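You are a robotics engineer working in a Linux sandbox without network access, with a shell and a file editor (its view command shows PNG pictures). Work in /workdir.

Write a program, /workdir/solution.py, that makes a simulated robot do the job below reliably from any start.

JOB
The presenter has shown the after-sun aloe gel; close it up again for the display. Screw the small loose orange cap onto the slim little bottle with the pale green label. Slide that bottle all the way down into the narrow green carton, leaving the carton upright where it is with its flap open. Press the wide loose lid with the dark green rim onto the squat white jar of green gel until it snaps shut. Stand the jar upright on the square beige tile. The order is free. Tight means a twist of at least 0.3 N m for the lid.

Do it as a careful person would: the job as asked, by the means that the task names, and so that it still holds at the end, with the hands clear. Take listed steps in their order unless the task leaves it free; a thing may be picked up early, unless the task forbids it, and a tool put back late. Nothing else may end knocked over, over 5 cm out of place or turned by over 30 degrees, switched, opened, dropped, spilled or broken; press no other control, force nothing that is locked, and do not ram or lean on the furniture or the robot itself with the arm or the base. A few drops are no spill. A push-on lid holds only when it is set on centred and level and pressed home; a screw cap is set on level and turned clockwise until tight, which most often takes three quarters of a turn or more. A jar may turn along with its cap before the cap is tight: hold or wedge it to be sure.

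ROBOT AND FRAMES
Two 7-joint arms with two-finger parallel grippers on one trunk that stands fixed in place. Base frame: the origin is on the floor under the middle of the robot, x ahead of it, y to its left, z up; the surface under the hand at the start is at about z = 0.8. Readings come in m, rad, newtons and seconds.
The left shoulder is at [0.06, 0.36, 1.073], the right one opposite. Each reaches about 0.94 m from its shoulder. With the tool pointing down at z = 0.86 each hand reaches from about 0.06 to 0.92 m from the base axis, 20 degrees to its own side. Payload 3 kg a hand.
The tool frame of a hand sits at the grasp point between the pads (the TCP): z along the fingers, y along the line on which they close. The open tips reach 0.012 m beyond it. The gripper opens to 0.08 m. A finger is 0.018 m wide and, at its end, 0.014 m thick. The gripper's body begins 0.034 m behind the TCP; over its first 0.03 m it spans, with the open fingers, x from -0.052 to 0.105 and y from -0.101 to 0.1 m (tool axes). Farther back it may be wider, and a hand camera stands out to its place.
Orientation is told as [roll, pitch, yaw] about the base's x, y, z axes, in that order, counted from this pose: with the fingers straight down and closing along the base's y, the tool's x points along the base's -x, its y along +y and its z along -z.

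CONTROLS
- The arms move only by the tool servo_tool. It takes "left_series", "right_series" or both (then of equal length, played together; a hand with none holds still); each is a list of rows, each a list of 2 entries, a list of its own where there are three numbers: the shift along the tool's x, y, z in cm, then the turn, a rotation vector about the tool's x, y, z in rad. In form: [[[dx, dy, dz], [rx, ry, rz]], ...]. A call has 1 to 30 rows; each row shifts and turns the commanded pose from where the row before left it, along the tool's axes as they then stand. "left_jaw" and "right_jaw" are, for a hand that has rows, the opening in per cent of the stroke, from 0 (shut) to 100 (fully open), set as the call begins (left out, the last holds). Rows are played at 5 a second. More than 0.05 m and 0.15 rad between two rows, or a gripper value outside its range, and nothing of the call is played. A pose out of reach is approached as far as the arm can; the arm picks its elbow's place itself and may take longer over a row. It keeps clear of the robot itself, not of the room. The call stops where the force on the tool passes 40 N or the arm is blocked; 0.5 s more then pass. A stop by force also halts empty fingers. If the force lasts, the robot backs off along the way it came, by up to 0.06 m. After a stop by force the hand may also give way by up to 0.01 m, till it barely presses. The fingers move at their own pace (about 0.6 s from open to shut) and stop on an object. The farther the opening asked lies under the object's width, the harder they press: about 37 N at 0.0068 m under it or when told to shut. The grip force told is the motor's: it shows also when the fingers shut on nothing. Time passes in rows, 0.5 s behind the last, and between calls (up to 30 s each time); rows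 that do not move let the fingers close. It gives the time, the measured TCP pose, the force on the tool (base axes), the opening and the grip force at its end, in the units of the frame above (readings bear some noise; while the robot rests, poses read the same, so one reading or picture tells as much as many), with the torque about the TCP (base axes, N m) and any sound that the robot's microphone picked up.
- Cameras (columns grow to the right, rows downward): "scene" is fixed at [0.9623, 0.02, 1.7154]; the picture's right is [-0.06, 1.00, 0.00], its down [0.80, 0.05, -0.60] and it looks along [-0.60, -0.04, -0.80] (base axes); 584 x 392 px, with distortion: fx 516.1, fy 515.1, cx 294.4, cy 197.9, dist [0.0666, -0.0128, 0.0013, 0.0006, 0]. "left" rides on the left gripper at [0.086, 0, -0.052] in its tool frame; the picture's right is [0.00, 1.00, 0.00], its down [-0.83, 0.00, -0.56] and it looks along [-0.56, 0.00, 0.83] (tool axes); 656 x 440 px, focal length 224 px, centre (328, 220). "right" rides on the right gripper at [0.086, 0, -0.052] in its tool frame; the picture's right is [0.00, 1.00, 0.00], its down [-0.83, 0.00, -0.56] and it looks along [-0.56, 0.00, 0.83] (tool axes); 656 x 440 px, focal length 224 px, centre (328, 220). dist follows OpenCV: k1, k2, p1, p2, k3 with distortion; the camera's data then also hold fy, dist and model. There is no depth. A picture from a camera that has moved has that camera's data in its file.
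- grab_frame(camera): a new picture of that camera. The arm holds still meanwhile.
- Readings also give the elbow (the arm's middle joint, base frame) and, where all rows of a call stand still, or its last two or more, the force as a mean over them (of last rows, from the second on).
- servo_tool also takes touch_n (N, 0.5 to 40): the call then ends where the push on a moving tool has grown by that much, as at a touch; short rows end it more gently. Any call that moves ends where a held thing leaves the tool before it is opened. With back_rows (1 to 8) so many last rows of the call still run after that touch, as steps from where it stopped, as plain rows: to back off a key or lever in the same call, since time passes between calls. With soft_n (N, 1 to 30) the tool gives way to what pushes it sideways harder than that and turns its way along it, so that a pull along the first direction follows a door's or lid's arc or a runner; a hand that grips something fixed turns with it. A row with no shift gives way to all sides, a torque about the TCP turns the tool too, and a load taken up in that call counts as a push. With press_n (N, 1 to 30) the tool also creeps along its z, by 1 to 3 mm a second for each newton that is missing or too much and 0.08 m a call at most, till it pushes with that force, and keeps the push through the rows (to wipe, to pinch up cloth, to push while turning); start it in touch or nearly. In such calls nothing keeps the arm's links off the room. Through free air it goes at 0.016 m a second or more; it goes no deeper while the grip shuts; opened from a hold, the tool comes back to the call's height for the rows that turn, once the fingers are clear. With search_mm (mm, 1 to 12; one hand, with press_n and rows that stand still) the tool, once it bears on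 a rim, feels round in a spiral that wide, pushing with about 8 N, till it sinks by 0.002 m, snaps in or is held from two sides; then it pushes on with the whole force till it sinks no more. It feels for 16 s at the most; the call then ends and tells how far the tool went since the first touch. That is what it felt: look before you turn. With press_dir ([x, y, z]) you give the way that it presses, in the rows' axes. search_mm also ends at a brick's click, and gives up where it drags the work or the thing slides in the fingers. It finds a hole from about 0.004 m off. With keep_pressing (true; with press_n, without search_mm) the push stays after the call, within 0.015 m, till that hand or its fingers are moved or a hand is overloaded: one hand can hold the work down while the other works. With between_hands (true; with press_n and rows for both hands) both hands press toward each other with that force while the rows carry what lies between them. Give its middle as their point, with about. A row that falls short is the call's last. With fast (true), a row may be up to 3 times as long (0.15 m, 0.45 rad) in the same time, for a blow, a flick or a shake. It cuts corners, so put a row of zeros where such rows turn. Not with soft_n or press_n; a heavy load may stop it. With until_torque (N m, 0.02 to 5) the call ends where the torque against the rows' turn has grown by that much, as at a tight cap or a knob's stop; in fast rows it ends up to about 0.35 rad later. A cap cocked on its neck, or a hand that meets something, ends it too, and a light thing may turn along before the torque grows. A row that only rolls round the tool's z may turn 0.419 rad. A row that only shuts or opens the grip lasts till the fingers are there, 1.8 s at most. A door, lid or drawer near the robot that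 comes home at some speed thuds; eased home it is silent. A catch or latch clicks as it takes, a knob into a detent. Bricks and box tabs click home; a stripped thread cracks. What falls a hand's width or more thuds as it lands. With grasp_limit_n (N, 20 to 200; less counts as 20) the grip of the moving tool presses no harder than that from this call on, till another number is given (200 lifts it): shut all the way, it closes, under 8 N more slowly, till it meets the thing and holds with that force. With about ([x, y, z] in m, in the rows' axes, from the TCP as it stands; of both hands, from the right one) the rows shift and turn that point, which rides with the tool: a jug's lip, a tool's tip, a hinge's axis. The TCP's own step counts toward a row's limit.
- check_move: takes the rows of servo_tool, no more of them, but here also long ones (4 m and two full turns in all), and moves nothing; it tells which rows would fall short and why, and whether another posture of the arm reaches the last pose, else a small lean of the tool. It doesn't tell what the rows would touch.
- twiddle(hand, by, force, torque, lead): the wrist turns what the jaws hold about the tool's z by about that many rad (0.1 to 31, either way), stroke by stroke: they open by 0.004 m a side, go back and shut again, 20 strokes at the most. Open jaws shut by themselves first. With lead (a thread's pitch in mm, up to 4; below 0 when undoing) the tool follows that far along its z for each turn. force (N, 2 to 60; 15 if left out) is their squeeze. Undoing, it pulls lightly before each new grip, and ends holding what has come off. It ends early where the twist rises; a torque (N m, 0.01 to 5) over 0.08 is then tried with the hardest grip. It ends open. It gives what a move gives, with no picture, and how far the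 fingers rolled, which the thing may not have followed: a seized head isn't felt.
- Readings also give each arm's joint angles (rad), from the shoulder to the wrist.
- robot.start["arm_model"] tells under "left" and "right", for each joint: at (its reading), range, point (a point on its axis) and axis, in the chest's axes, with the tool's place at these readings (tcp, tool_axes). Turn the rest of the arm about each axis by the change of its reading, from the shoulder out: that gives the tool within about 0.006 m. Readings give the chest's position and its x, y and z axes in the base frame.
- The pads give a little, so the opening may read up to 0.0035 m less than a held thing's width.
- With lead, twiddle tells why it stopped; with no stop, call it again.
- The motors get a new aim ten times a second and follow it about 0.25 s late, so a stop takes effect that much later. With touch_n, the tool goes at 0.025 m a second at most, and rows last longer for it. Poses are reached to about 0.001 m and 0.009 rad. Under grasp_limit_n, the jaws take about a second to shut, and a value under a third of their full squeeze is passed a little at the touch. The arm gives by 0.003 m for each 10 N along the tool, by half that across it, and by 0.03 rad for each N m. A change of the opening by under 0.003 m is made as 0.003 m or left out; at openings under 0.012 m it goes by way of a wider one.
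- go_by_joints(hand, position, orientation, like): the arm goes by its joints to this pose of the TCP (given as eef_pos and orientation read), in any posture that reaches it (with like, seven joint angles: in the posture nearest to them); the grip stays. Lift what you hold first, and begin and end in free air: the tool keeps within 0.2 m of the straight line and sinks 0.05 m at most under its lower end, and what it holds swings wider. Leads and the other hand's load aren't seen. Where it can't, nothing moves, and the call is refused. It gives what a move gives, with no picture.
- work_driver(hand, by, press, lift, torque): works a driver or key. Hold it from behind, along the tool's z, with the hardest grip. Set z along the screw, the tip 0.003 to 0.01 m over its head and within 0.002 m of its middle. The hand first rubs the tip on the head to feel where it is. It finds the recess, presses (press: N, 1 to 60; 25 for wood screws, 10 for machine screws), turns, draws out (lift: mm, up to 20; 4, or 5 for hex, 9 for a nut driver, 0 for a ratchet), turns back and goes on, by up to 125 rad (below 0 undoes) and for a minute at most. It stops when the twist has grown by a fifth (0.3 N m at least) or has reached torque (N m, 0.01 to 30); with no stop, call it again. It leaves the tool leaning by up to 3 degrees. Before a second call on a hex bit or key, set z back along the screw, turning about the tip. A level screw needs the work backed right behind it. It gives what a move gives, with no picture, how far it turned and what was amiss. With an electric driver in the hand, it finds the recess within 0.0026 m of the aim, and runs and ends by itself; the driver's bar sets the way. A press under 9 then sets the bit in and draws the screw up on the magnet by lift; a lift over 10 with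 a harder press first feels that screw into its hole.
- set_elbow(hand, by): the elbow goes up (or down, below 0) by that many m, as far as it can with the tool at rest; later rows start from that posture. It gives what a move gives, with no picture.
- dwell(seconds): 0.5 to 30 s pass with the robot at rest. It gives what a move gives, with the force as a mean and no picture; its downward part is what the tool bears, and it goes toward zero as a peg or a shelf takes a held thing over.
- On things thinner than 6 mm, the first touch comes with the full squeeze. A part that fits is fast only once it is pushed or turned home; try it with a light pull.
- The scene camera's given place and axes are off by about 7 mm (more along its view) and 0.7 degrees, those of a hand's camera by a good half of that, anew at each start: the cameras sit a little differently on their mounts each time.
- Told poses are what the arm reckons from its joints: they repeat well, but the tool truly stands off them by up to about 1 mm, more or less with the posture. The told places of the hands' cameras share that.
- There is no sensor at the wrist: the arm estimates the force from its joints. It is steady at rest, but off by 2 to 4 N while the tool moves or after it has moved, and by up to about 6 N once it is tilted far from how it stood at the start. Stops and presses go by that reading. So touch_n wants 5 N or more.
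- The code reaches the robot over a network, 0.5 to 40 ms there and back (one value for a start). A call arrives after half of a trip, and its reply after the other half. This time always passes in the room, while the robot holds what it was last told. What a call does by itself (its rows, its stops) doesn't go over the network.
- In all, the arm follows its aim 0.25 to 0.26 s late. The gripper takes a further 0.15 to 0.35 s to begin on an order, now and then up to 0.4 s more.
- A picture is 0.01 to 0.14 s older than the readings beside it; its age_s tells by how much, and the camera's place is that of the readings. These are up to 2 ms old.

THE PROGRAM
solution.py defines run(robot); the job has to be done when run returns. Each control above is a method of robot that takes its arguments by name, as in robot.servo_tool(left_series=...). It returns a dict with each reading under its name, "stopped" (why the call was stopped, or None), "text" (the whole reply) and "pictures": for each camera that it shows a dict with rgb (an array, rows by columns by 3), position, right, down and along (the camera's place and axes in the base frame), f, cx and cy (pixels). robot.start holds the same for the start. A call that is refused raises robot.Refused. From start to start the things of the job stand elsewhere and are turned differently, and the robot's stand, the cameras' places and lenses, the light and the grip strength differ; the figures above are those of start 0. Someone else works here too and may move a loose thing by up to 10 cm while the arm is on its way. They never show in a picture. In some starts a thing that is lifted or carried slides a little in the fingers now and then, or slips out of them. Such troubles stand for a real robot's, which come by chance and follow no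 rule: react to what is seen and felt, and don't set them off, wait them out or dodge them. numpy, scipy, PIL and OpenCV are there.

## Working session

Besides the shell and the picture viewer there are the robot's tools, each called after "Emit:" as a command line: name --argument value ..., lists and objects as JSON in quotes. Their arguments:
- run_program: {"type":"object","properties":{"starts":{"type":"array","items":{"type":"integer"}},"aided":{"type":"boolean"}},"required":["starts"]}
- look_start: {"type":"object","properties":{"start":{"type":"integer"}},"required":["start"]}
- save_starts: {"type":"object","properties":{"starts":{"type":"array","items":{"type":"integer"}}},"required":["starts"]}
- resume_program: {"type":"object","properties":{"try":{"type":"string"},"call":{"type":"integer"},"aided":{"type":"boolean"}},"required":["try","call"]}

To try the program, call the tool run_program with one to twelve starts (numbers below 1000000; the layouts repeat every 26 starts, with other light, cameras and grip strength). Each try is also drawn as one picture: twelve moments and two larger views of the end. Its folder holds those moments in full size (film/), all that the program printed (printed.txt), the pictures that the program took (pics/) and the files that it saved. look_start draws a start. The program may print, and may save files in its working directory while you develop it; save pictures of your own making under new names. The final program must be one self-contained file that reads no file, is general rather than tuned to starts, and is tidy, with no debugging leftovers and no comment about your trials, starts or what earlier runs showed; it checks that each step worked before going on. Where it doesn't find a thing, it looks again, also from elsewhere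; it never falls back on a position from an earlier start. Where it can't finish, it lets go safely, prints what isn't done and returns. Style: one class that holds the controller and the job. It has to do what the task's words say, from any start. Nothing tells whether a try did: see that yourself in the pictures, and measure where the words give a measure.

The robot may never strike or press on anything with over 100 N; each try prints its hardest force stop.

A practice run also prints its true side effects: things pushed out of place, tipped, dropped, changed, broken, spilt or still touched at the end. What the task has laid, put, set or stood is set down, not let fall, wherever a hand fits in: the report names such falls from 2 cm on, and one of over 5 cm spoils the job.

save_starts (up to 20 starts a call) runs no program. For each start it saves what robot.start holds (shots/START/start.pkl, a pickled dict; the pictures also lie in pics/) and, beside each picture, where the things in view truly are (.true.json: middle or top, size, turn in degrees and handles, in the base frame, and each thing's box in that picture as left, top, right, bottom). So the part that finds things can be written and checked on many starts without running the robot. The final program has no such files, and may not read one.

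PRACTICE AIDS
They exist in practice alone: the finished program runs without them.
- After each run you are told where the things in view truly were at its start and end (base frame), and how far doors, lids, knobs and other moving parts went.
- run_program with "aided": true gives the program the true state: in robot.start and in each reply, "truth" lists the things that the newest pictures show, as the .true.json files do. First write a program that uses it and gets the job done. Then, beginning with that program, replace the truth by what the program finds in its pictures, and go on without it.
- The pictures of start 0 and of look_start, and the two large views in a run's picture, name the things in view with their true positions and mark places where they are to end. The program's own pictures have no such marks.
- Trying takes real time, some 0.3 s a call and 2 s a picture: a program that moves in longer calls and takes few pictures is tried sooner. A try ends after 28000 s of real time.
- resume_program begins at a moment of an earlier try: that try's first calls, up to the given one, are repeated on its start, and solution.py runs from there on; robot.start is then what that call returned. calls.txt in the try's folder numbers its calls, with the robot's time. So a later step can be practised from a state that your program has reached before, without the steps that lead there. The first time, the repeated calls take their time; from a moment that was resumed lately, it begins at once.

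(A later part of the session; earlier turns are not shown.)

View /workdir/dev/v/a.png

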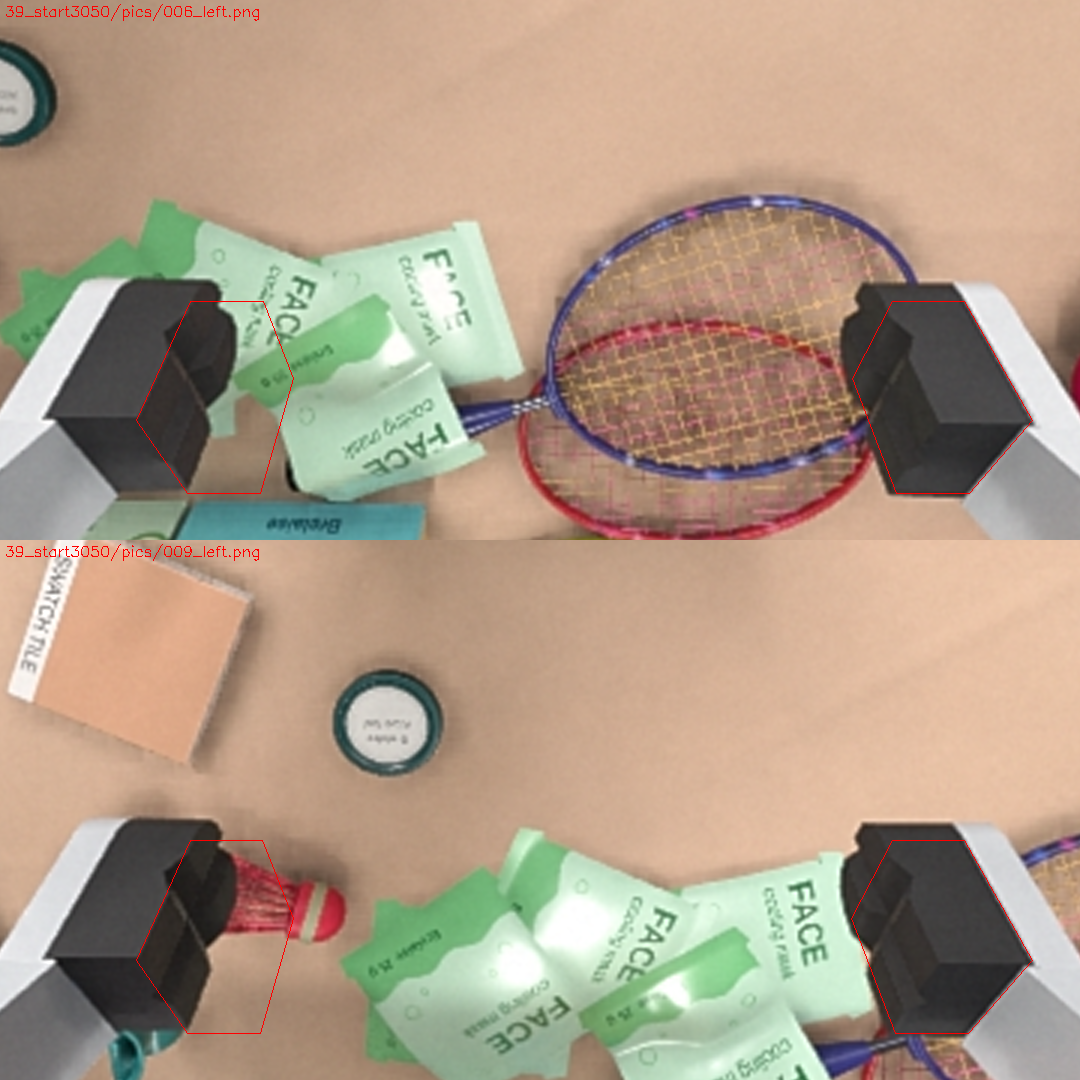

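```bash
cd /workdir/dev; cat t36.py; echo ------; cat src/c_vision.py
```

```text
import sys,glob,importlib.util,numpy as np,cv2
from types import SimpleNamespace as NS
from scipy.spatial.transform import Rotation as R
from views import pic
from mont import mont
def load(path):
    sp=importlib.util.spec_from_file_location("sol",path); m=importlib.util.module_from_spec(sp); sp.loader.exec_module(m); return m
def job(S):
    j=S.AloeGelJob.__new__(S.AloeGelJob); j.mount={}; j.now={h+k:v for h in S.HANDS for k,v in (("_opening",0.08),)}
    j.pose=lambda h: np.zeros(6); return j
def raw(S,f):
    p=pic(f); j=job(S); got=[]
    j.robot=NS(grab_frame=lambda camera:{"pictures":{camera:p}})
    j.calibrate=lambda *a:(got.append(a[-1]),S.MOUNT)[1]
    j.look("left"); return p,got[0]
def delta(S,m): return np.r_[1e3*(m[0]-S.MOUNT[0]),np.degrees(R.from_matrix(m[1]@S.MOUNT[1].T).as_rotvec())]
def draw(S,p,view,m):
    im=cv2.resize(p["rgb"],None,fx=3,fy=3,interpolation=cv2.INTER_CUBIC)
    v=S.altered(view,mount=m,pose=np.zeros(6))
    for pad in S.PADS:
        h=cv2.convexHull(((S.project(v,pad)+.5)*3).astype(np.int32)); cv2.polylines(im,[h],True,(255,0,0),1)
    return im[3*220:3*400,3*150:3*510]
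if __name__=="__main__":
    S=load("old/final_b.py"); ims=[]; labs=[]
    for f in sys.argv[1:]:
        p,v=raw(S,f); m=job(S).calibrate(v); print(f,delta(S,m).round(1)); ims.append(draw(S,p,v,m)); labs.append(f[-30:])
    mont(ims,1,"v/a.png",labs)
------

    # ---- Seeing ----

    def look(self, hand):
        """A new picture of the hand's camera, sorted by colours that are judged against the cloth's."""
        picture = self.robot.grab_frame(camera=hand)["pictures"][hand]
        rgb = np.asarray(picture["rgb"], np.float32)
        red, green, blue = cv2.split(np.log(cv2.GaussianBlur(rgb, (0, 0), 0.8) + 12))
        tone = np.dstack([red - green, blue - green, green])
        glare = (red > np.log(260)) & (red > green + 0.05)
        some = tone[:280:4, ::4][~glare[:280:4, ::4]]
        cloth = some[np.all((some > [0.05, -0.35, 4.4]) & (some < [0.4, -0.05, 6.0]), axis=1)]
        tone -= np.median(cloth if len(cloth) else some, axis=0)
        # Where the red has run into its limit, the blue still tells beige from cloth.
        tone[glare, 0] = np.maximum(tone[glare, 0], np.minimum(-1.4 * tone[glare, 1], 0.1))
        colour = {}
        for name, ranges in COLOURS.items():
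            beyond = (tone - np.clip(tone, *np.float32(ranges).T)) / np.float32(COLOUR_SLACK)
            colour[name] = np.exp(-0.5 * np.einsum("ijk,ijk->ij", beyond, beyond))
        colour["white in any light"] = np.maximum(colour["white"], 0.3)
        colour["pale"] = np.maximum(colour["pale"], colour["bleached"] * (green > np.log(240)))
        rgb = cv2.GaussianBlur(rgb, (0, 0), 0.6)
        grey = rgb @ np.float32([0.5, 0.3, 0.2])
        shade = {"light": grey, "dark": -grey, "orange": rgb[..., 0] - rgb[..., 2],
                 "pale": tone @ np.float32([-200, -350, 0]), "beige": tone @ np.float32([900, -540, 0])}
        free = np.zeros(grey.shape, np.uint8)
        free[3:-45, 3:-3] = 1
        view = SimpleNamespace(pose=self.pose(hand), mount=MOUNT, focal=picture["f"], colour=colour, shade=shade,
                               centre=np.array([picture["cx"], picture["cy"]]) - 0.5, free=free)
        if hand not in self.mount:
            self.mount[hand] = self.calibrate(view)
        view.mount = self.mount[hand]
        fingers = [block(box[:3], box[3:]) @ DOWN for box in finger_boxes(self.opening(hand))]
        return masked(view, [placed(finger, view.pose) for finger in fingers])

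    def calibrate(self, view):
        """Works out how the camera sits on its mount from where it sees the open finger pads."""
        view = altered(view, pose=np.zeros(6))
        edges = self.edges(view, "pads", np.r_[MOUNT[0], 0, 0, 0], 2.0)
        shifts = MOUNT[0] + block([-0.012] * 3, [0.012] * 3, (25, 25, 25))
        at, grey = project(view, edges[:, :3] + shifts[:, None]), np.log(view.shade["light"] + 20)
        contrast = np.clip(pixels(grey, at + 2 * edges[:, 3:5]) - pixels(grey, at - 2 * edges[:, 3:5]), 0, 0.6)
        place = self.fit([view], "pads", np.r_[shifts[contrast.sum(1).argmax()], 0, 0, 0], 0.004 * np.eye(6))[0]
        return MOUNT[0] - (place[:3] - MOUNT[0]) @ turn_of(place), turn_of(place).T @ MOUNT[1]

    def likeness(self, views, name, places):
        """How well, from 0 to 1, the thing's colours are seen at each place in its two best views."""
        scores, turns = [], turn_of(places)
        for view in views:
            logs = parts = shown = turned = 0.0
            camera = np.einsum("ni,nij->nj", eye(view) - places[:, :3], turns)
            for colour, surface in SURFACES[name]:
                ray = camera[:, None] - surface[:, :3]
                weight = np.maximum((ray * surface[:, 3:]).sum(2) / np.linalg.norm(ray, axis=2) - 0.1, 0.0)
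                at = project(view, surface[:, :3] @ turns.swapaxes(1, 2) + places[:, None, :3])
                seen = weight * pixels(view.free, at)
                share = (seen * pixels(view.colour[colour], at)).sum(1) / (seen.sum(1) + 1e-9)
                count = np.minimum(seen.sum(1), 1.0)
                logs, parts = logs + count * np.log(share + 0.02), parts + count
                shown, turned = shown + seen.sum(1), turned + weight.sum(1)
            scores.append(np.exp(logs / (parts + 1e-9)) * np.minimum(shown / (0.6 * turned + 1e-9), 1.0))
        return np.sort(scores, axis=0)[-2:].mean(axis=0)

    def edges(self, view, name, place, reach):
        """Rows of: a point on the thing's outline, its normal in the picture, the edge along that, its strength."""
        found = []
        for shade, corners in OUTLINES[name]:
            at = project(view, placed(corners[:, :3], place))
            shown = (((eye(view) - place[:3]) @ turn_of(place) - corners[:, :3]) * corners[:, 3:]).sum(1) >= 0
            ring = cv2.convexHull(at.astype(np.float32), returnPoints=False)[:, 0]
            points, normals = [np.zeros((0, 3))], [np.zeros((0, 2))]
            for a, b in zip(ring, np.roll(ring, -1)):
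                length = np.linalg.norm(at[b] - at[a])
                if 0.3 < length < 1000 and (shown[a] or shown[b]):
                    shares = (np.arange(1 + length // 3)[:, None] + 0.5) / (1 + length // 3)
                    points.append(corners[a, :3] + shares * (corners[b] - corners[a])[:3])
                    normals.append(np.ones_like(shares) * (at[b] - at[a])[::-1] * [1, -1] / length)
            points, normals = np.vstack(points), np.vstack(normals)
            at, steps = project(view, placed(points, place)), np.arange(-reach - 1, reach + 1.1, 0.5)
            line = at[:, None] + steps[:, None] * normals[:, None]
            profile = map_coordinates(view.shade[shade], [line[..., 1], line[..., 0]], order=1, mode="nearest")
            drop, steps = np.maximum(profile[:, :-2] - profile[:, 2:], 1e-3), steps[1:-1]
            peak = np.argmax(drop * np.exp(-0.5 * (steps / reach) ** 2), axis=1)
            near = drop ** 2 * (np.abs(np.arange(len(steps)) - peak[:, None]) <= 2)
            edge = (at * normals).sum(1) + near @ steps / near.sum(1)
            strength = np.clip(np.sqrt(near.max(1)) / 16 - 0.2, 0.0, 1.0)
            found.append(np.c_[points, normals, edge, strength][pixels(view.free, at) > 0])
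        return np.vstack(found)

    def fit(self, views, name, place, ways):
        """Fits the outlines to the edges by changing the place in these ways, each of a likely size.

        Gives the place, and the share of the outlines that edges bear out."""
        def misses(step):
            return np.concatenate([
                (project(view, placed(rows[:, :3], place + step @ ways)) * rows[:, 3:5]).sum(1) - rows[:, 5]
                for view, rows in zip(views, edges)])

        def costs(step):
            return np.r_[misses(step) * strength, 2 * step]

        step = np.zeros(len(ways))
        for reach in (5.0, 3.0, 2.0):
            edges = [self.edges(view, name, place + step @ ways, reach) for view in views]
            strength = np.vstack(edges)[:, 6]
            step = least_squares(costs, step, loss="cauchy", ftol=1e-4).x
        agreement = np.exp(-0.5 * misses(step) ** 2 / min(len(views), 2))
        return place + step @ ways, strength @ agreement / (len(strength) + 1)

    def judge(self, views, name, place, ways):
        place, support = self.fit(views, name, place, np.array(ways))
        return self.likeness(views, name, place[None])[0] * np.sqrt(support), place

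    def search(self, views, name, rest, reach):
        """Score and place of the best match within that reach in x and y, resting as in the place given."""
        def places(tries):
            return np.c_[tries[:, :3] - turn_of(tries) @ [0.0, 0.0, key], tries[:, 3:]]

        colour, surface = SURFACES[name][0]
        key, half = surface[:, 2].mean(), np.r_[reach * np.ones(2), 0.0]
        spots = along(rest, key) + block(-half, half, (half / 0.002).astype(int) + 1)
        hits = sum(pixels(view.colour[colour] * view.free, project(view, spots)) > 0.4 for view in views)
        turns, odds = name not in ROUND or lies(rest), hits ** 2 + 0.001
        spots = self.chance.choice(spots, np.clip(hits.sum() * (2 + 8 * turns), 50, 2500), p=odds / odds.sum())
        tries = np.c_[spots, np.tile(rest[3:], (len(spots), 1))]
        any_yaw = turns and half[0] > 0.02
        tries[1::2, 5] += any_yaw * self.chance.uniform(-np.pi, np.pi, len(tries) // 2)
        for scatter in (0.012, 0.012, 0.009) * int(any_yaw) + (0.006, 0.004, 0.002, 0.001, 0.0):
            best = tries[np.argsort(-self.likeness(views, name, places(tries)))[:40]]
            nudges = self.chance.normal(size=(8, len(best), 6)) * scatter * [1, 1, 0, 0, 0, 30 * turns]
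            tries = np.vstack([best, *(best + nudges)])
        ways = np.diag([0.004, 0.004, 0, 0, 0, 0.1])[[0, 1, 5] if turns else [0, 1]]
        if name == "cap":
            best[::7, 5] = rest[5] + turns * np.linspace(-1.3, 1.3, 6)
            score, place = best_of(self.judge(views, name, place, ways) for place in places(best[::7]))
            return score, self.right_way_round(views, place)
        starts = places(best[:1])
        if any_yaw:
            quarters = np.split(places(best[0] + np.outer(np.radians(np.arange(-45, 315, 5)), np.eye(6)[5])), 4)
            starts = [quarter[self.likeness(views, name, quarter).argmax()] for quarter in quarters]
        return best_of(self.judge(views, name, place, ways) for place in starts)

    def right_way_round(self, views, place):
        """The cap's place, end for end if need be: its open end is darker than the rim around it."""
        height, doubt = ROUND["cap"][1], 0.0
        for view in views:
            for end, outward in ((0.0, -1.0), (height, 1.0)):
                middle, rim = (placed(drum(radius, end, count=12), place) for radius in (0.003, 0.0102))
                ray = eye(view) - middle[0]
                shown = outward * turn_of(place)[:, 2] @ ray / np.linalg.norm(ray)
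                if shown > 0.25 and pixels(view.free, project(view, middle)).all():
                    inside, around = (np.median(pixels(view.shade["light"], project(view, ring)))
                                      for ring in (middle, rim))
                    doubt += shown * outward * np.sign(around - 1.22 * inside)
        return np.r_[along(place, height), 0.0, np.pi - place[4], place[5] + np.pi] if doubt > 0 else place

    def stands(self, name, ground, yaw=0.0):
        """The ways a thing may rest on that point of the ground: after a mishap also fallen over."""
        stands = [(0.0, 0.0)]
        if self.upset and name in ("cap", "bottle", "capped bottle", "shut jar"):
            stands += [(ROUND[name][0], np.pi / 2)] + [(ROUND[name][1], np.pi)] * (name == "cap")
        return [raised(np.r_[ground, 0.0, pitch, yaw], up) for up, pitch in stands]

    def rests(self, name):
        """Where to search for a thing and how far around: on the table, on the tile, or leaning on the jar."""
        rests = [(rest, np.array([0.325, 0.52])) for rest in self.stands(name, [0.575, 0.0, TABLE])]
        if self.tile is not None and name in ROUND:
            rests += [(rest, TILE[0]) for rest in self.stands(name, along(self.tile, TILE[1]))]
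        if self.upset and name == "lid" and "jar" in self.at:
            rests += [(self.at["jar"] + [0, 0, ROUND[name][0] * np.sin(pitch), 0, pitch, 0], 0.07)
                      for pitch in (0.8, 1.0)]
        return rests + [(self.tile, 0.012)] * (name == "tile" and self.tile is not None)

    def find_things(self, views):
        """Finds the things of the job anew and maps the rest; gives the names of those not found."""
        self.tile, self.at, missing = self.at.get("tile", self.tile), {}, []
        for name, *closed in (("carton", "full carton"), ("bottle", "capped bottle"), ("jar", "shut jar"),
                              ("lid",), ("cap",), ("tile",)):
            if any(name in PARTS.get(whole, ()) for whole in self.at):
                continue
            shapes = [name, *self.begun.intersection(closed)]
            score, place, found = best_of((*self.search(views, shape, *rest), shape)
                                          for shape in shapes for rest in self.rests(shape))
            if score < SURE:
                missing.append(name)
                continue
            self.at[found] = place
            if found != "tile":
                views = [masked(view, [placed(solid, place) for solid in SOLIDS[found]]) for view in views]
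        cells = block([0.2, -0.55, TABLE], [0.92, 0.55, TABLE], (73, 111, 1))
        seen = sum(pixels(view.free, project(view, cells)) for view in views)
        bare = sum(pixels(view.free * np.maximum(view.colour["cloth"], view.colour["beige"]), project(view, cells))
                   for view in views)
        taken = binary_opening((bare < 0.25 * seen).reshape(111, 73), np.ones((2, 2))).ravel()
        self.clutter = cells[taken] + [0, 0, 0.025]
        return missing

    def survey(self):
        """Looks the table over with both hands' cameras, from more places while something is missing."""
        views = []
        for lookouts in LOOKOUTS:
            for hand in HANDS:
                self.park(OTHER[hand])
                self.park(hand)
                self.jaws(hand, STROKE)
                for x, y, z, pitch in lookouts:
                    self.move(hand, np.array([x, y * SIDE[hand], z, 0.0, pitch, 0.0]))
                    views.append(self.look(hand))
            self.park(hand)
            if not self.find_things(views):
                return

    def observe(self, hand, wanted=None):
        """Looks at the hand's load and at all that is in view; true if the wanted thing is seen."""
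        view, seen = self.look(hand), False
        if self.load[hand]:
            self.inspect(hand, altered(view, pose=np.zeros(6)))
            view = masked(view, [placed(SOLIDS[self.load[hand][0]][0], self.held(hand, view.pose))])
        distance = {name: np.linalg.norm(place[:2] - eye(view)[:2]) for name, place in self.at.items()}
        for name in sorted(self.at, key=lambda name: (name == "tile", distance[name])):
            score, found = near = self.search([view], name, self.at[name], 0.012)
            if score <= SURE + 0.1:
                score, found = best_of([near, self.search([view], name, self.at[name], 0.12)])
            if score > SURE if name == wanted else score > 0.78 and near[0] < SURE:
                self.at[name], seen = found, seen or name == wanted
            view = masked(view, [placed(solid, self.at[name]) for solid in SOLIDS[name]])
        return seen

    def study_cap(self):
        """Tells from close by which way up the cap has come to rest."""
        place = self.at["cap"]
        ground = np.r_[along(place, 0.008)[:2], lowest("cap", place)]
        for hand in HANDS:
            pose = self.stance(hand, ground + [0, 0, 0.08], STROKE, ("cap",))
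            if pose is not None:
                self.travel(hand, pose)
                view, stands = self.look(hand), self.stands("cap", ground, place[5])
                score, found = best_of(self.search([view], "cap", rest, 0.02) for rest in stands)
                self.at["cap"] = found if score > SURE else place
                return

    def inspect(self, hand, view):
        """Measures how the load sits in the fingers, where it may have slid. The open jar shows too little for that."""
        name, grip = self.load[hand]
        if name == "jar":
            return
        roll, pitch = (np.r_[np.cross(turn, grip[:3]), turn] for turn in np.eye(3)[:2])
        ways = [*np.diag([0.002, 0.001, 0.003, 0, 0, 0])[:3], 0.01 * roll, 0.02 * pitch]
        score, found = self.judge([view], name, grip, ways)
        if score < 0.8:
            score, found = best_of([(score + 0.05, found)] + [
                self.judge([view], name, raised(grip, slide) + swing * pitch, ways)
                for slide in (0.003, 0.0, -0.003, -0.006, -0.009) for swing in (0.0, -0.07, 0.07)])
        if score < SURE + 0.05:
            raise RuntimeError(f"the {name} does not sit well in the fingers")
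        self.load[hand] = (name, found)

    def check_whole(self, hand, place):
        """Checks, after a lift by the cap or lid, that the body has not stayed behind at the place."""
        name, grip = self.load[hand]
        body, top, height = CLOSED[name]
        score, found = self.search([self.look(hand)], body, place, 0.006)
        if score > SURE + 0.1:
            self.at[body], self.load[hand] = found, (top, np.r_[along(grip, height), grip[3:]])
            self.made_fast.discard(top)
            raise RuntimeError(f"only the {top} came along")
```

```bash
cd /workdir/dev; cat src/a_head.py; cat build.sh; cat sub.py
```

```text
"""Closes up the aloe gel: caps the bottle and boxes it, shuts the jar and stands it on its tile.

Things are found by fitting models of their colours and outlines to the hand cameras' pictures.
A hand's pose and a thing's place are both [x, y, z, roll, pitch, yaw]; a place is that of the thing's foot.
"""
from contextlib import suppress
from itertools import combinations, cycle, product
from types import SimpleNamespace

import cv2
import numpy as np
from scipy.ndimage import binary_opening, map_coordinates
from scipy.optimize import least_squares
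from scipy.spatial.transform import Rotation

HANDS = ("left", "right")
OTHER = {"left": "right", "right": "left"}
SIDE = {"left": 1.0, "right": -1.0}
DOWN = np.diag([-1.0, 1.0, -1.0])
STILL = [[0.0, 0.0, 0.0], [0.0, 0.0, 0.0]]
STROKE = 0.08  # the widest opening
TIP = 0.012  # how far the fingertips reach beyond the TCP
TABLE = 0.8
HIGH = 1.14  # the height from which a hand comes in
TIGHT = 0.33  # the twist, in N m, that the cap has to take

# Radius and height of the round things.
ROUND = {"cap": (0.012, 0.016), "bottle": (0.015, 0.122), "capped bottle": (0.015, 0.126),
         "lid": (0.036, 0.0095), "jar": (0.032, 0.049), "shut jar": (0.036, 0.053)}
# Height of the TCP over the thing's foot, the width gripped there and the opening to come with.
GRIP = {"cap": (0.0142, 0.024, 0.044), "bottle": (0.121, 0.0175, 0.044),
        "capped bottle": (0.124, 0.024, 0.044), "lid": (0.0142, 0.072, 0.08),
        "jar": (0.035, 0.064, 0.08), "shut jar": (0.05, 0.072, 0.08)}
# The body and the top of a thing that has been closed, and the height of the top's foot.
CLOSED = {"capped bottle": ("bottle", "cap", 0.11), "shut jar": ("jar", "lid", 0.044)}
# The things that have gone into another.
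PARTS = {"capped bottle": ("cap",), "shut jar": ("lid",), "full carton": ("bottle", "cap")}
# Half the widths, and the height.
CARTON = (0.020, 0.023, 0.136)
TILE = (0.06, 0.012)
# Leans of the hand to get past a neighbour and to take a fallen thing; the hold on a fallen cap's two ends.
LEANS = (-0.45, -0.3, -0.15, 0.15, 0.3)
STEEP = (0.8,)
END_TO_END = (0.008, 0.016)
# The hand and the wrist without the fingers: low and high corners of boxes in the tool frame.
HAND_BOXES = [[-0.026, -0.104, -0.125, 0.026, 0.104, -0.034],
              [-0.053, -0.018, -0.088, 0.0, 0.018, -0.048],
              [0.0, -0.016, -0.105, 0.108, 0.016, -0.05],
              [-0.047, -0.047, -0.31, 0.047, 0.047, -0.11],
              [-0.03, -0.097, -0.168, 0.03, 0.097, -0.11]]

# A hand camera's place and axes as built, in the hand's frame (the base's axes when it points down).
MOUNT = (DOWN @ [0.0864, 0.0, -0.0521], DOWN @ [[0, -0.8269, -0.5623], [1, 0, 0], [0, -0.5623, 0.8269]])
# Ranges of log(red / green), log(blue / green) and log(green), each less the cloth's.
COLOURS = {"cloth": ((-0.03, 0.03), (-0.03, 0.03), (-0.9, 0.6)),
           "beige": ((0.06, 0.14), (-0.12, -0.02), (-0.7, 0.5)),
           "orange": ((0.0, 0.35), (-1.5, -0.38), (-1.1, 0.6)),
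           "amber": ((-0.07, 0.35), (-1.5, -0.14), (-1.1, 0.8)),
           "teal": ((-1.2, -0.28), (0.03, 0.35), (-2.5, -0.3)),
           "white": ((-0.24, -0.07), (0.0, 0.2), (-0.7, 0.7)),
           "pale": ((-0.27, -0.1), (-0.3, -0.08), (-0.8, 0.7)),
           "bleached": ((-0.27, -0.1), (-0.1, 0.0), (-0.8, 0.9)),
           "deep": ((-0.5, -0.14), (-0.4, 0.1), (-3.0, -0.35))}
COLOUR_SLACK = (0.025, 0.03, 0.15)
SURE = 0.5  # the score from which a match counts
# The left hand's x, y, z and pitch for each round of looking over the table.
LOOKOUTS = [[(0.55, 0.3, 1.13, 0.33), (0.52, 0.06, 1.14, 0.42)], [(0.66, 0.2, 1.1, 0.2)], [(0.45, 0.18, 1.1, 0.6)]]


def turn_of(pose):
    """The rotation of a pose or a place, as a matrix."""
    return Rotation.from_euler("xyz", pose[..., 3:]).as_matrix()


def axes(pose):
    """The tool's axes, as columns."""
    return turn_of(pose) @ DOWN


def placed(points, pose):
    """Points of a thing's own frame where they are at its pose, or at each of several."""
    return points @ np.swapaxes(turn_of(pose), -1, -2) + pose[..., None, :3]


def along(place, height):
    """The point of a thing's axis at that height over its foot."""
    return placed(np.array([0.0, 0.0, height]), place)[0]


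def lies(place):
    """Whether a thing at that place is on its side."""
    return 0 < place[4] < np.pi


def lowest(name, place):
    return placed(SOLIDS[name][0], place)[:, 2].min()


def best_of(matches):
    """The match with the highest score."""
    return max(matches, key=lambda match: match[0])


def wrapped(angle):
    return (angle + np.pi) % (2 * np.pi) - np.pi


def raised(pose, by):
    return pose + np.array([0.0, 0.0, by, 0.0, 0.0, 0.0])


def backed(pose, by):
    """The pose drawn back along the fingers."""
    return pose - np.r_[by * axes(pose)[:, 2], 0.0, 0.0, 0.0]


def way_out(pose, height):
    """The poses by which a hand draws back along its fingers and then rises to that height."""
    back = backed(pose, np.clip(height - pose[2], 0.0, 0.16))
    return [back, raised(back, max(height - back[2], 0.0))]


def between(start, goal, step, turn):
    """Evenly spaced poses after start, up to goal."""
    change = goal - start
    count = np.ceil(max(np.linalg.norm(change[:3]) / step, np.abs(change[3:]).sum() / turn, 1.0))
    return [start + change * share for share in np.arange(1, count + 1) / count]


def circle(count):
    angle = np.linspace(0.0, 2 * np.pi, count, endpoint=False)
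    return np.c_[np.cos(angle), np.sin(angle), np.zeros(count)]


def drum(radius, *heights, count=36):
    return np.vstack([radius * circle(count) + [0, 0, z] for z in heights])


def block(low, high, counts=(2, 2, 2)):
    """A grid of points that fills a box."""
    return np.stack(np.meshgrid(*map(np.linspace, low, high, counts)), -1).reshape(-1, 3)


def finger_boxes(gap):
    return [[-0.0105, near, back, 0.0105, near + thick, front]
            for thick, back, front in ((0.016, -0.014, TIP), (0.029, -0.036, -0.014))
            for near in (-gap / 2 - thick, gap / 2)]


def altered(view, **changes):
    return SimpleNamespace(**{**vars(view), **changes})


def eye(view):
    return placed(view.mount[0], view.pose)[0]


def project(view, points):
    local = (points - eye(view)) @ (turn_of(view.pose) @ view.mount[1])
    return view.focal * local[..., :2] / np.maximum(local[..., 2:], 1e-3) + view.centre


def pixels(image, at):
    """The image's values at these points; beyond it, those of its border."""
    at = np.clip(at + 0.5, 0, np.array(image.shape[::-1]) - 1).astype(int)
    return image[at[..., 1], at[..., 0]]


def masked(view, solids):
    """The view less what these convex solids cover."""
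    free = view.free.copy()
    for points in solids:
        outline = cv2.convexHull(np.clip(project(view, points), -3000, 3000).round().astype(np.int32))
        cv2.fillConvexPoly(free, outline, 0)
        cv2.polylines(free, [outline], True, 0, 4)
    return altered(view, free=free)


# A surface is a row [point, normal] for each of its samples.

def facing(points, normal):
    return np.c_[points, np.broadcast_to(normal, points.shape)]


def wall(radius, low, high):
    return facing(drum(radius, *np.linspace(low, high, 3), count=12), drum(1.0, 0, 0, 0, count=12))


def disc(inner, outer, height, up=1.0):
    return facing(np.vstack([drum(inner, height, count=6), drum(outer, height, count=10)]), [0, 0, up])


def panel(low, high):
    return facing(block(low, high, (4, 4, 1)), [0, 0, 1.0])


def carton_walls(low, high):
    return np.vstack([facing(block(np.r_[side - half, low], np.r_[side + half, high], counts), np.r_[np.sign(side), 0])
                      for s in (-1, 1) for side, half, counts in (
                          (np.array([s * CARTON[0], 0]), [0, 0.019], (1, 3, 3)),
                          (np.array([0, s * CARTON[1]]), [0.016, 0], (3, 1, 3)))])


def lid_surfaces(foot):
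    return [("white", disc(0.008, 0.022, foot + 0.008)),
            ("teal", np.vstack([disc(0.03, 0.032, foot + 0.009), wall(0.035, foot + 0.003, foot + 0.006)]))]


def cap_surfaces(foot):
    side = wall(0.011, foot + 0.003, foot + 0.013)
    ends = [disc(0.003, 0.008, foot + 0.016), disc(0.0102, 0.0102, foot, -1.0)]
    return [("amber", np.vstack([*ends, side])), ("orange", side)]


def lid_outlines(foot):
    return [("dark", facing(drum(0.0348, foot, foot + 0.0083), 0.0)),
            ("light", facing(drum(0.0258, foot + 0.0077), [0, 0, 1.0]))]


CARTON_SOLIDS = [block([-CARTON[0], -CARTON[1], 0.0], CARTON, (4, 4, 11)),
                 np.array([[CARTON[0] + out, y, CARTON[2] + up] for y in np.linspace(-CARTON[1], CARTON[1], 4)
                           for out, up in ((0.0, 0.0), (0.013, 0.003), (0.026, 0.005), (0.04, 0.008), (0.042, 0.022))])]
# Points all over the convex parts of each thing. The tile's lie within it, as fingers may come close to it.
SOLIDS = {name: [drum(radius, *np.linspace(0, height, 2 + int(height / 0.015)), count=6 + int(radius * 450))]
          for name, (radius, height) in ROUND.items()}
SOLIDS.update({"carton": CARTON_SOLIDS, "full carton": CARTON_SOLIDS,
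               "tile": [block([-0.052, -0.052, 0.001], [0.052, 0.052, 0.001], (13, 13, 1))]})
BODY = [("pale", wall(0.014, 0.03, 0.07)), ("white", np.vstack([wall(0.014, 0.008, 0.018), wall(0.014, 0.082, 0.096)]))]
BOX = [("pale", carton_walls(0.025, 0.128)), ("pale", panel([0.025, -0.018, 0.139], [0.054, 0.018, 0.139]))]
# The coloured surfaces by which each thing is known. The middle of the first is the one to look for.
SURFACES = {
    "cap": cap_surfaces(0.0),
    "bottle": BODY + [("deep", disc(0.001, 0.003, 0.122)),
                      ("amber", facing(drum(0.0108, 0.1062, count=12), 0.7 * circle(12) + [0, 0, 0.3]))],
    "capped bottle": cap_surfaces(0.11) + BODY,
    "lid": lid_surfaces(0.0),
    "jar": [("deep", disc(0.006, 0.016, 0.04)),
            ("white", np.vstack([wall(0.031, 0.012, 0.044), disc(0.031, 0.031, 0.049)]))],
    "shut jar": lid_surfaces(0.044) + [("white in any light", wall(0.031, 0.008, 0.028))],
    "carton": [("deep", panel([-0.012, -0.015, 0.136], [0.012, 0.015, 0.136])),
               ("deep", disc(0.002, 0.005, 0.128))] + BOX,
    "full carton": [("amber", disc(0.002, 0.005, 0.128))] + BOX,
    "tile": [("beige", panel([-0.035, -0.055, 0.012], [0.055, 0.055, 0.012])),
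             ("white", panel([-0.057, -0.055, 0.012], [-0.044, 0.055, 0.012])),
             ("cloth", facing(np.clip(drum(0.1, 0.0, count=24), -0.072, 0.072), [0, 0, 1.0]))],
}
LABEL = ("pale", np.vstack([facing(drum(0.0152, 0.0245), [0, 0, 1.0]), facing(drum(0.0152, 0.075), [0, 0, -1.0])]))
OPENING = ("dark", facing(block([-0.0177, -0.0208, 0.136], [0.0177, 0.0208, 0.136], (2, 2, 1)), 0.0))
FLAP = ("pale", np.array([[x, s * y, z, 0, 0, up] for s in (-1, 1) for x, y, z, up in (
    (0.02, 0.023, 0.136, -1), (0.04, 0.0233, 0.1395, 0), (0.0594, 0.023, 0.143, -1))]))
PADS = [block([-0.009, s * 0.04, -0.0095], [0.0102, s * 0.0492, 0.0046]) for s in (-1, 1)]
# Convex parts with a clear outline. A corner counts unless its normal is turned from the camera.
OUTLINES = {
    "cap": [("orange", facing(drum(0.0116, 0.0003, 0.0154), 0.0))],
    "bottle": [LABEL, ("dark", facing(drum(0.0076, 0.122), [0, 0, 1.0])),
               ("orange", facing(drum(0.01185, 0.105), circle(36)))],
    "capped bottle": [LABEL, ("orange", facing(drum(0.0118, 0.1046, 0.1254), 0.0))],
    "lid": lid_outlines(0.0),
    "jar": [("dark", facing(drum(0.03045, 0.049), circle(36)))],
    "shut jar": lid_outlines(0.044),
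    "carton": [OPENING, FLAP],
    "full carton": [OPENING, FLAP],
    "tile": [("beige", facing(block([-0.04, -0.06, 0.012], [0.06, 0.06, 0.012], (2, 2, 1)), 0.0))],
    "pads": [("dark", facing(pad - MOUNT[0], pad * [0, 1, 0] * (np.abs(pad) < 0.045))) for pad in PADS],
}


class AloeGelJob:
    """The controller of the two arms, and the job."""

    def __init__(self, robot):
        self.robot = robot
        self.setbacks = (RuntimeError, ValueError, LookupError, cv2.error, robot.Refused)
        self.now = dict(robot.start)  # the newest readings
        self.aim = {hand: self.pose(hand) for hand in HANDS}  # the commanded poses
        self.gap = {hand: STROKE for hand in HANDS}  # the opening asked, or the width held
        self.load = {hand: None for hand in HANDS}  # a held thing's name and its place in the hand's frame
        self.mount = {}  # how each camera sits on its hand
        self.at = {}  # the places of the things on the table
        self.tile = None  # the tile's place as last seen
        self.carton_home = None  # the carton's place before anything fell
        self.clutter = np.zeros((0, 3))  # points over whatever else lies on the table
        self.heard = ""
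        self.begun = set()  # the closed or filled things that may be there by now
        self.made_fast = set()  # "cap" and "lid", once known to be tight
        self.upset = False  # whether things may have fallen over
        self.slant = 0.0  # turns the favoured stance, so that a new try differs from the last
        self.chance = np.random.default_rng(0)

#!/bin/bash
# build.sh final | build.sh TAIL
cd /workdir/dev/src
if [ "$1" = final ]; then cat a_head.py b_motion.py c_vision.py d_job.py z_run.py > ../../solution.py
else cat a_head.py b_motion.py c_vision.py d_job.py x_dev.py y_$1.py > ../../solution.py; fi
python -m py_compile ../../solution.py && wc -l ../../solution.py
def sub(p,a,b):
    s=open(p).read(); assert s.count(a)==1,(p,a,s.count(a)); open(p,"w").write(s.replace(a,b))
def between(p,a,b,new):
    s=open(p).read(); i=s.index(a); k=s.index(b,i); open(p,"w").write(s[:i]+new+s[k:])
A,B,C,D,X="src/a_head.py","src/b_motion.py","src/c_vision.py","src/d_job.py","src/x_dev.py"
```

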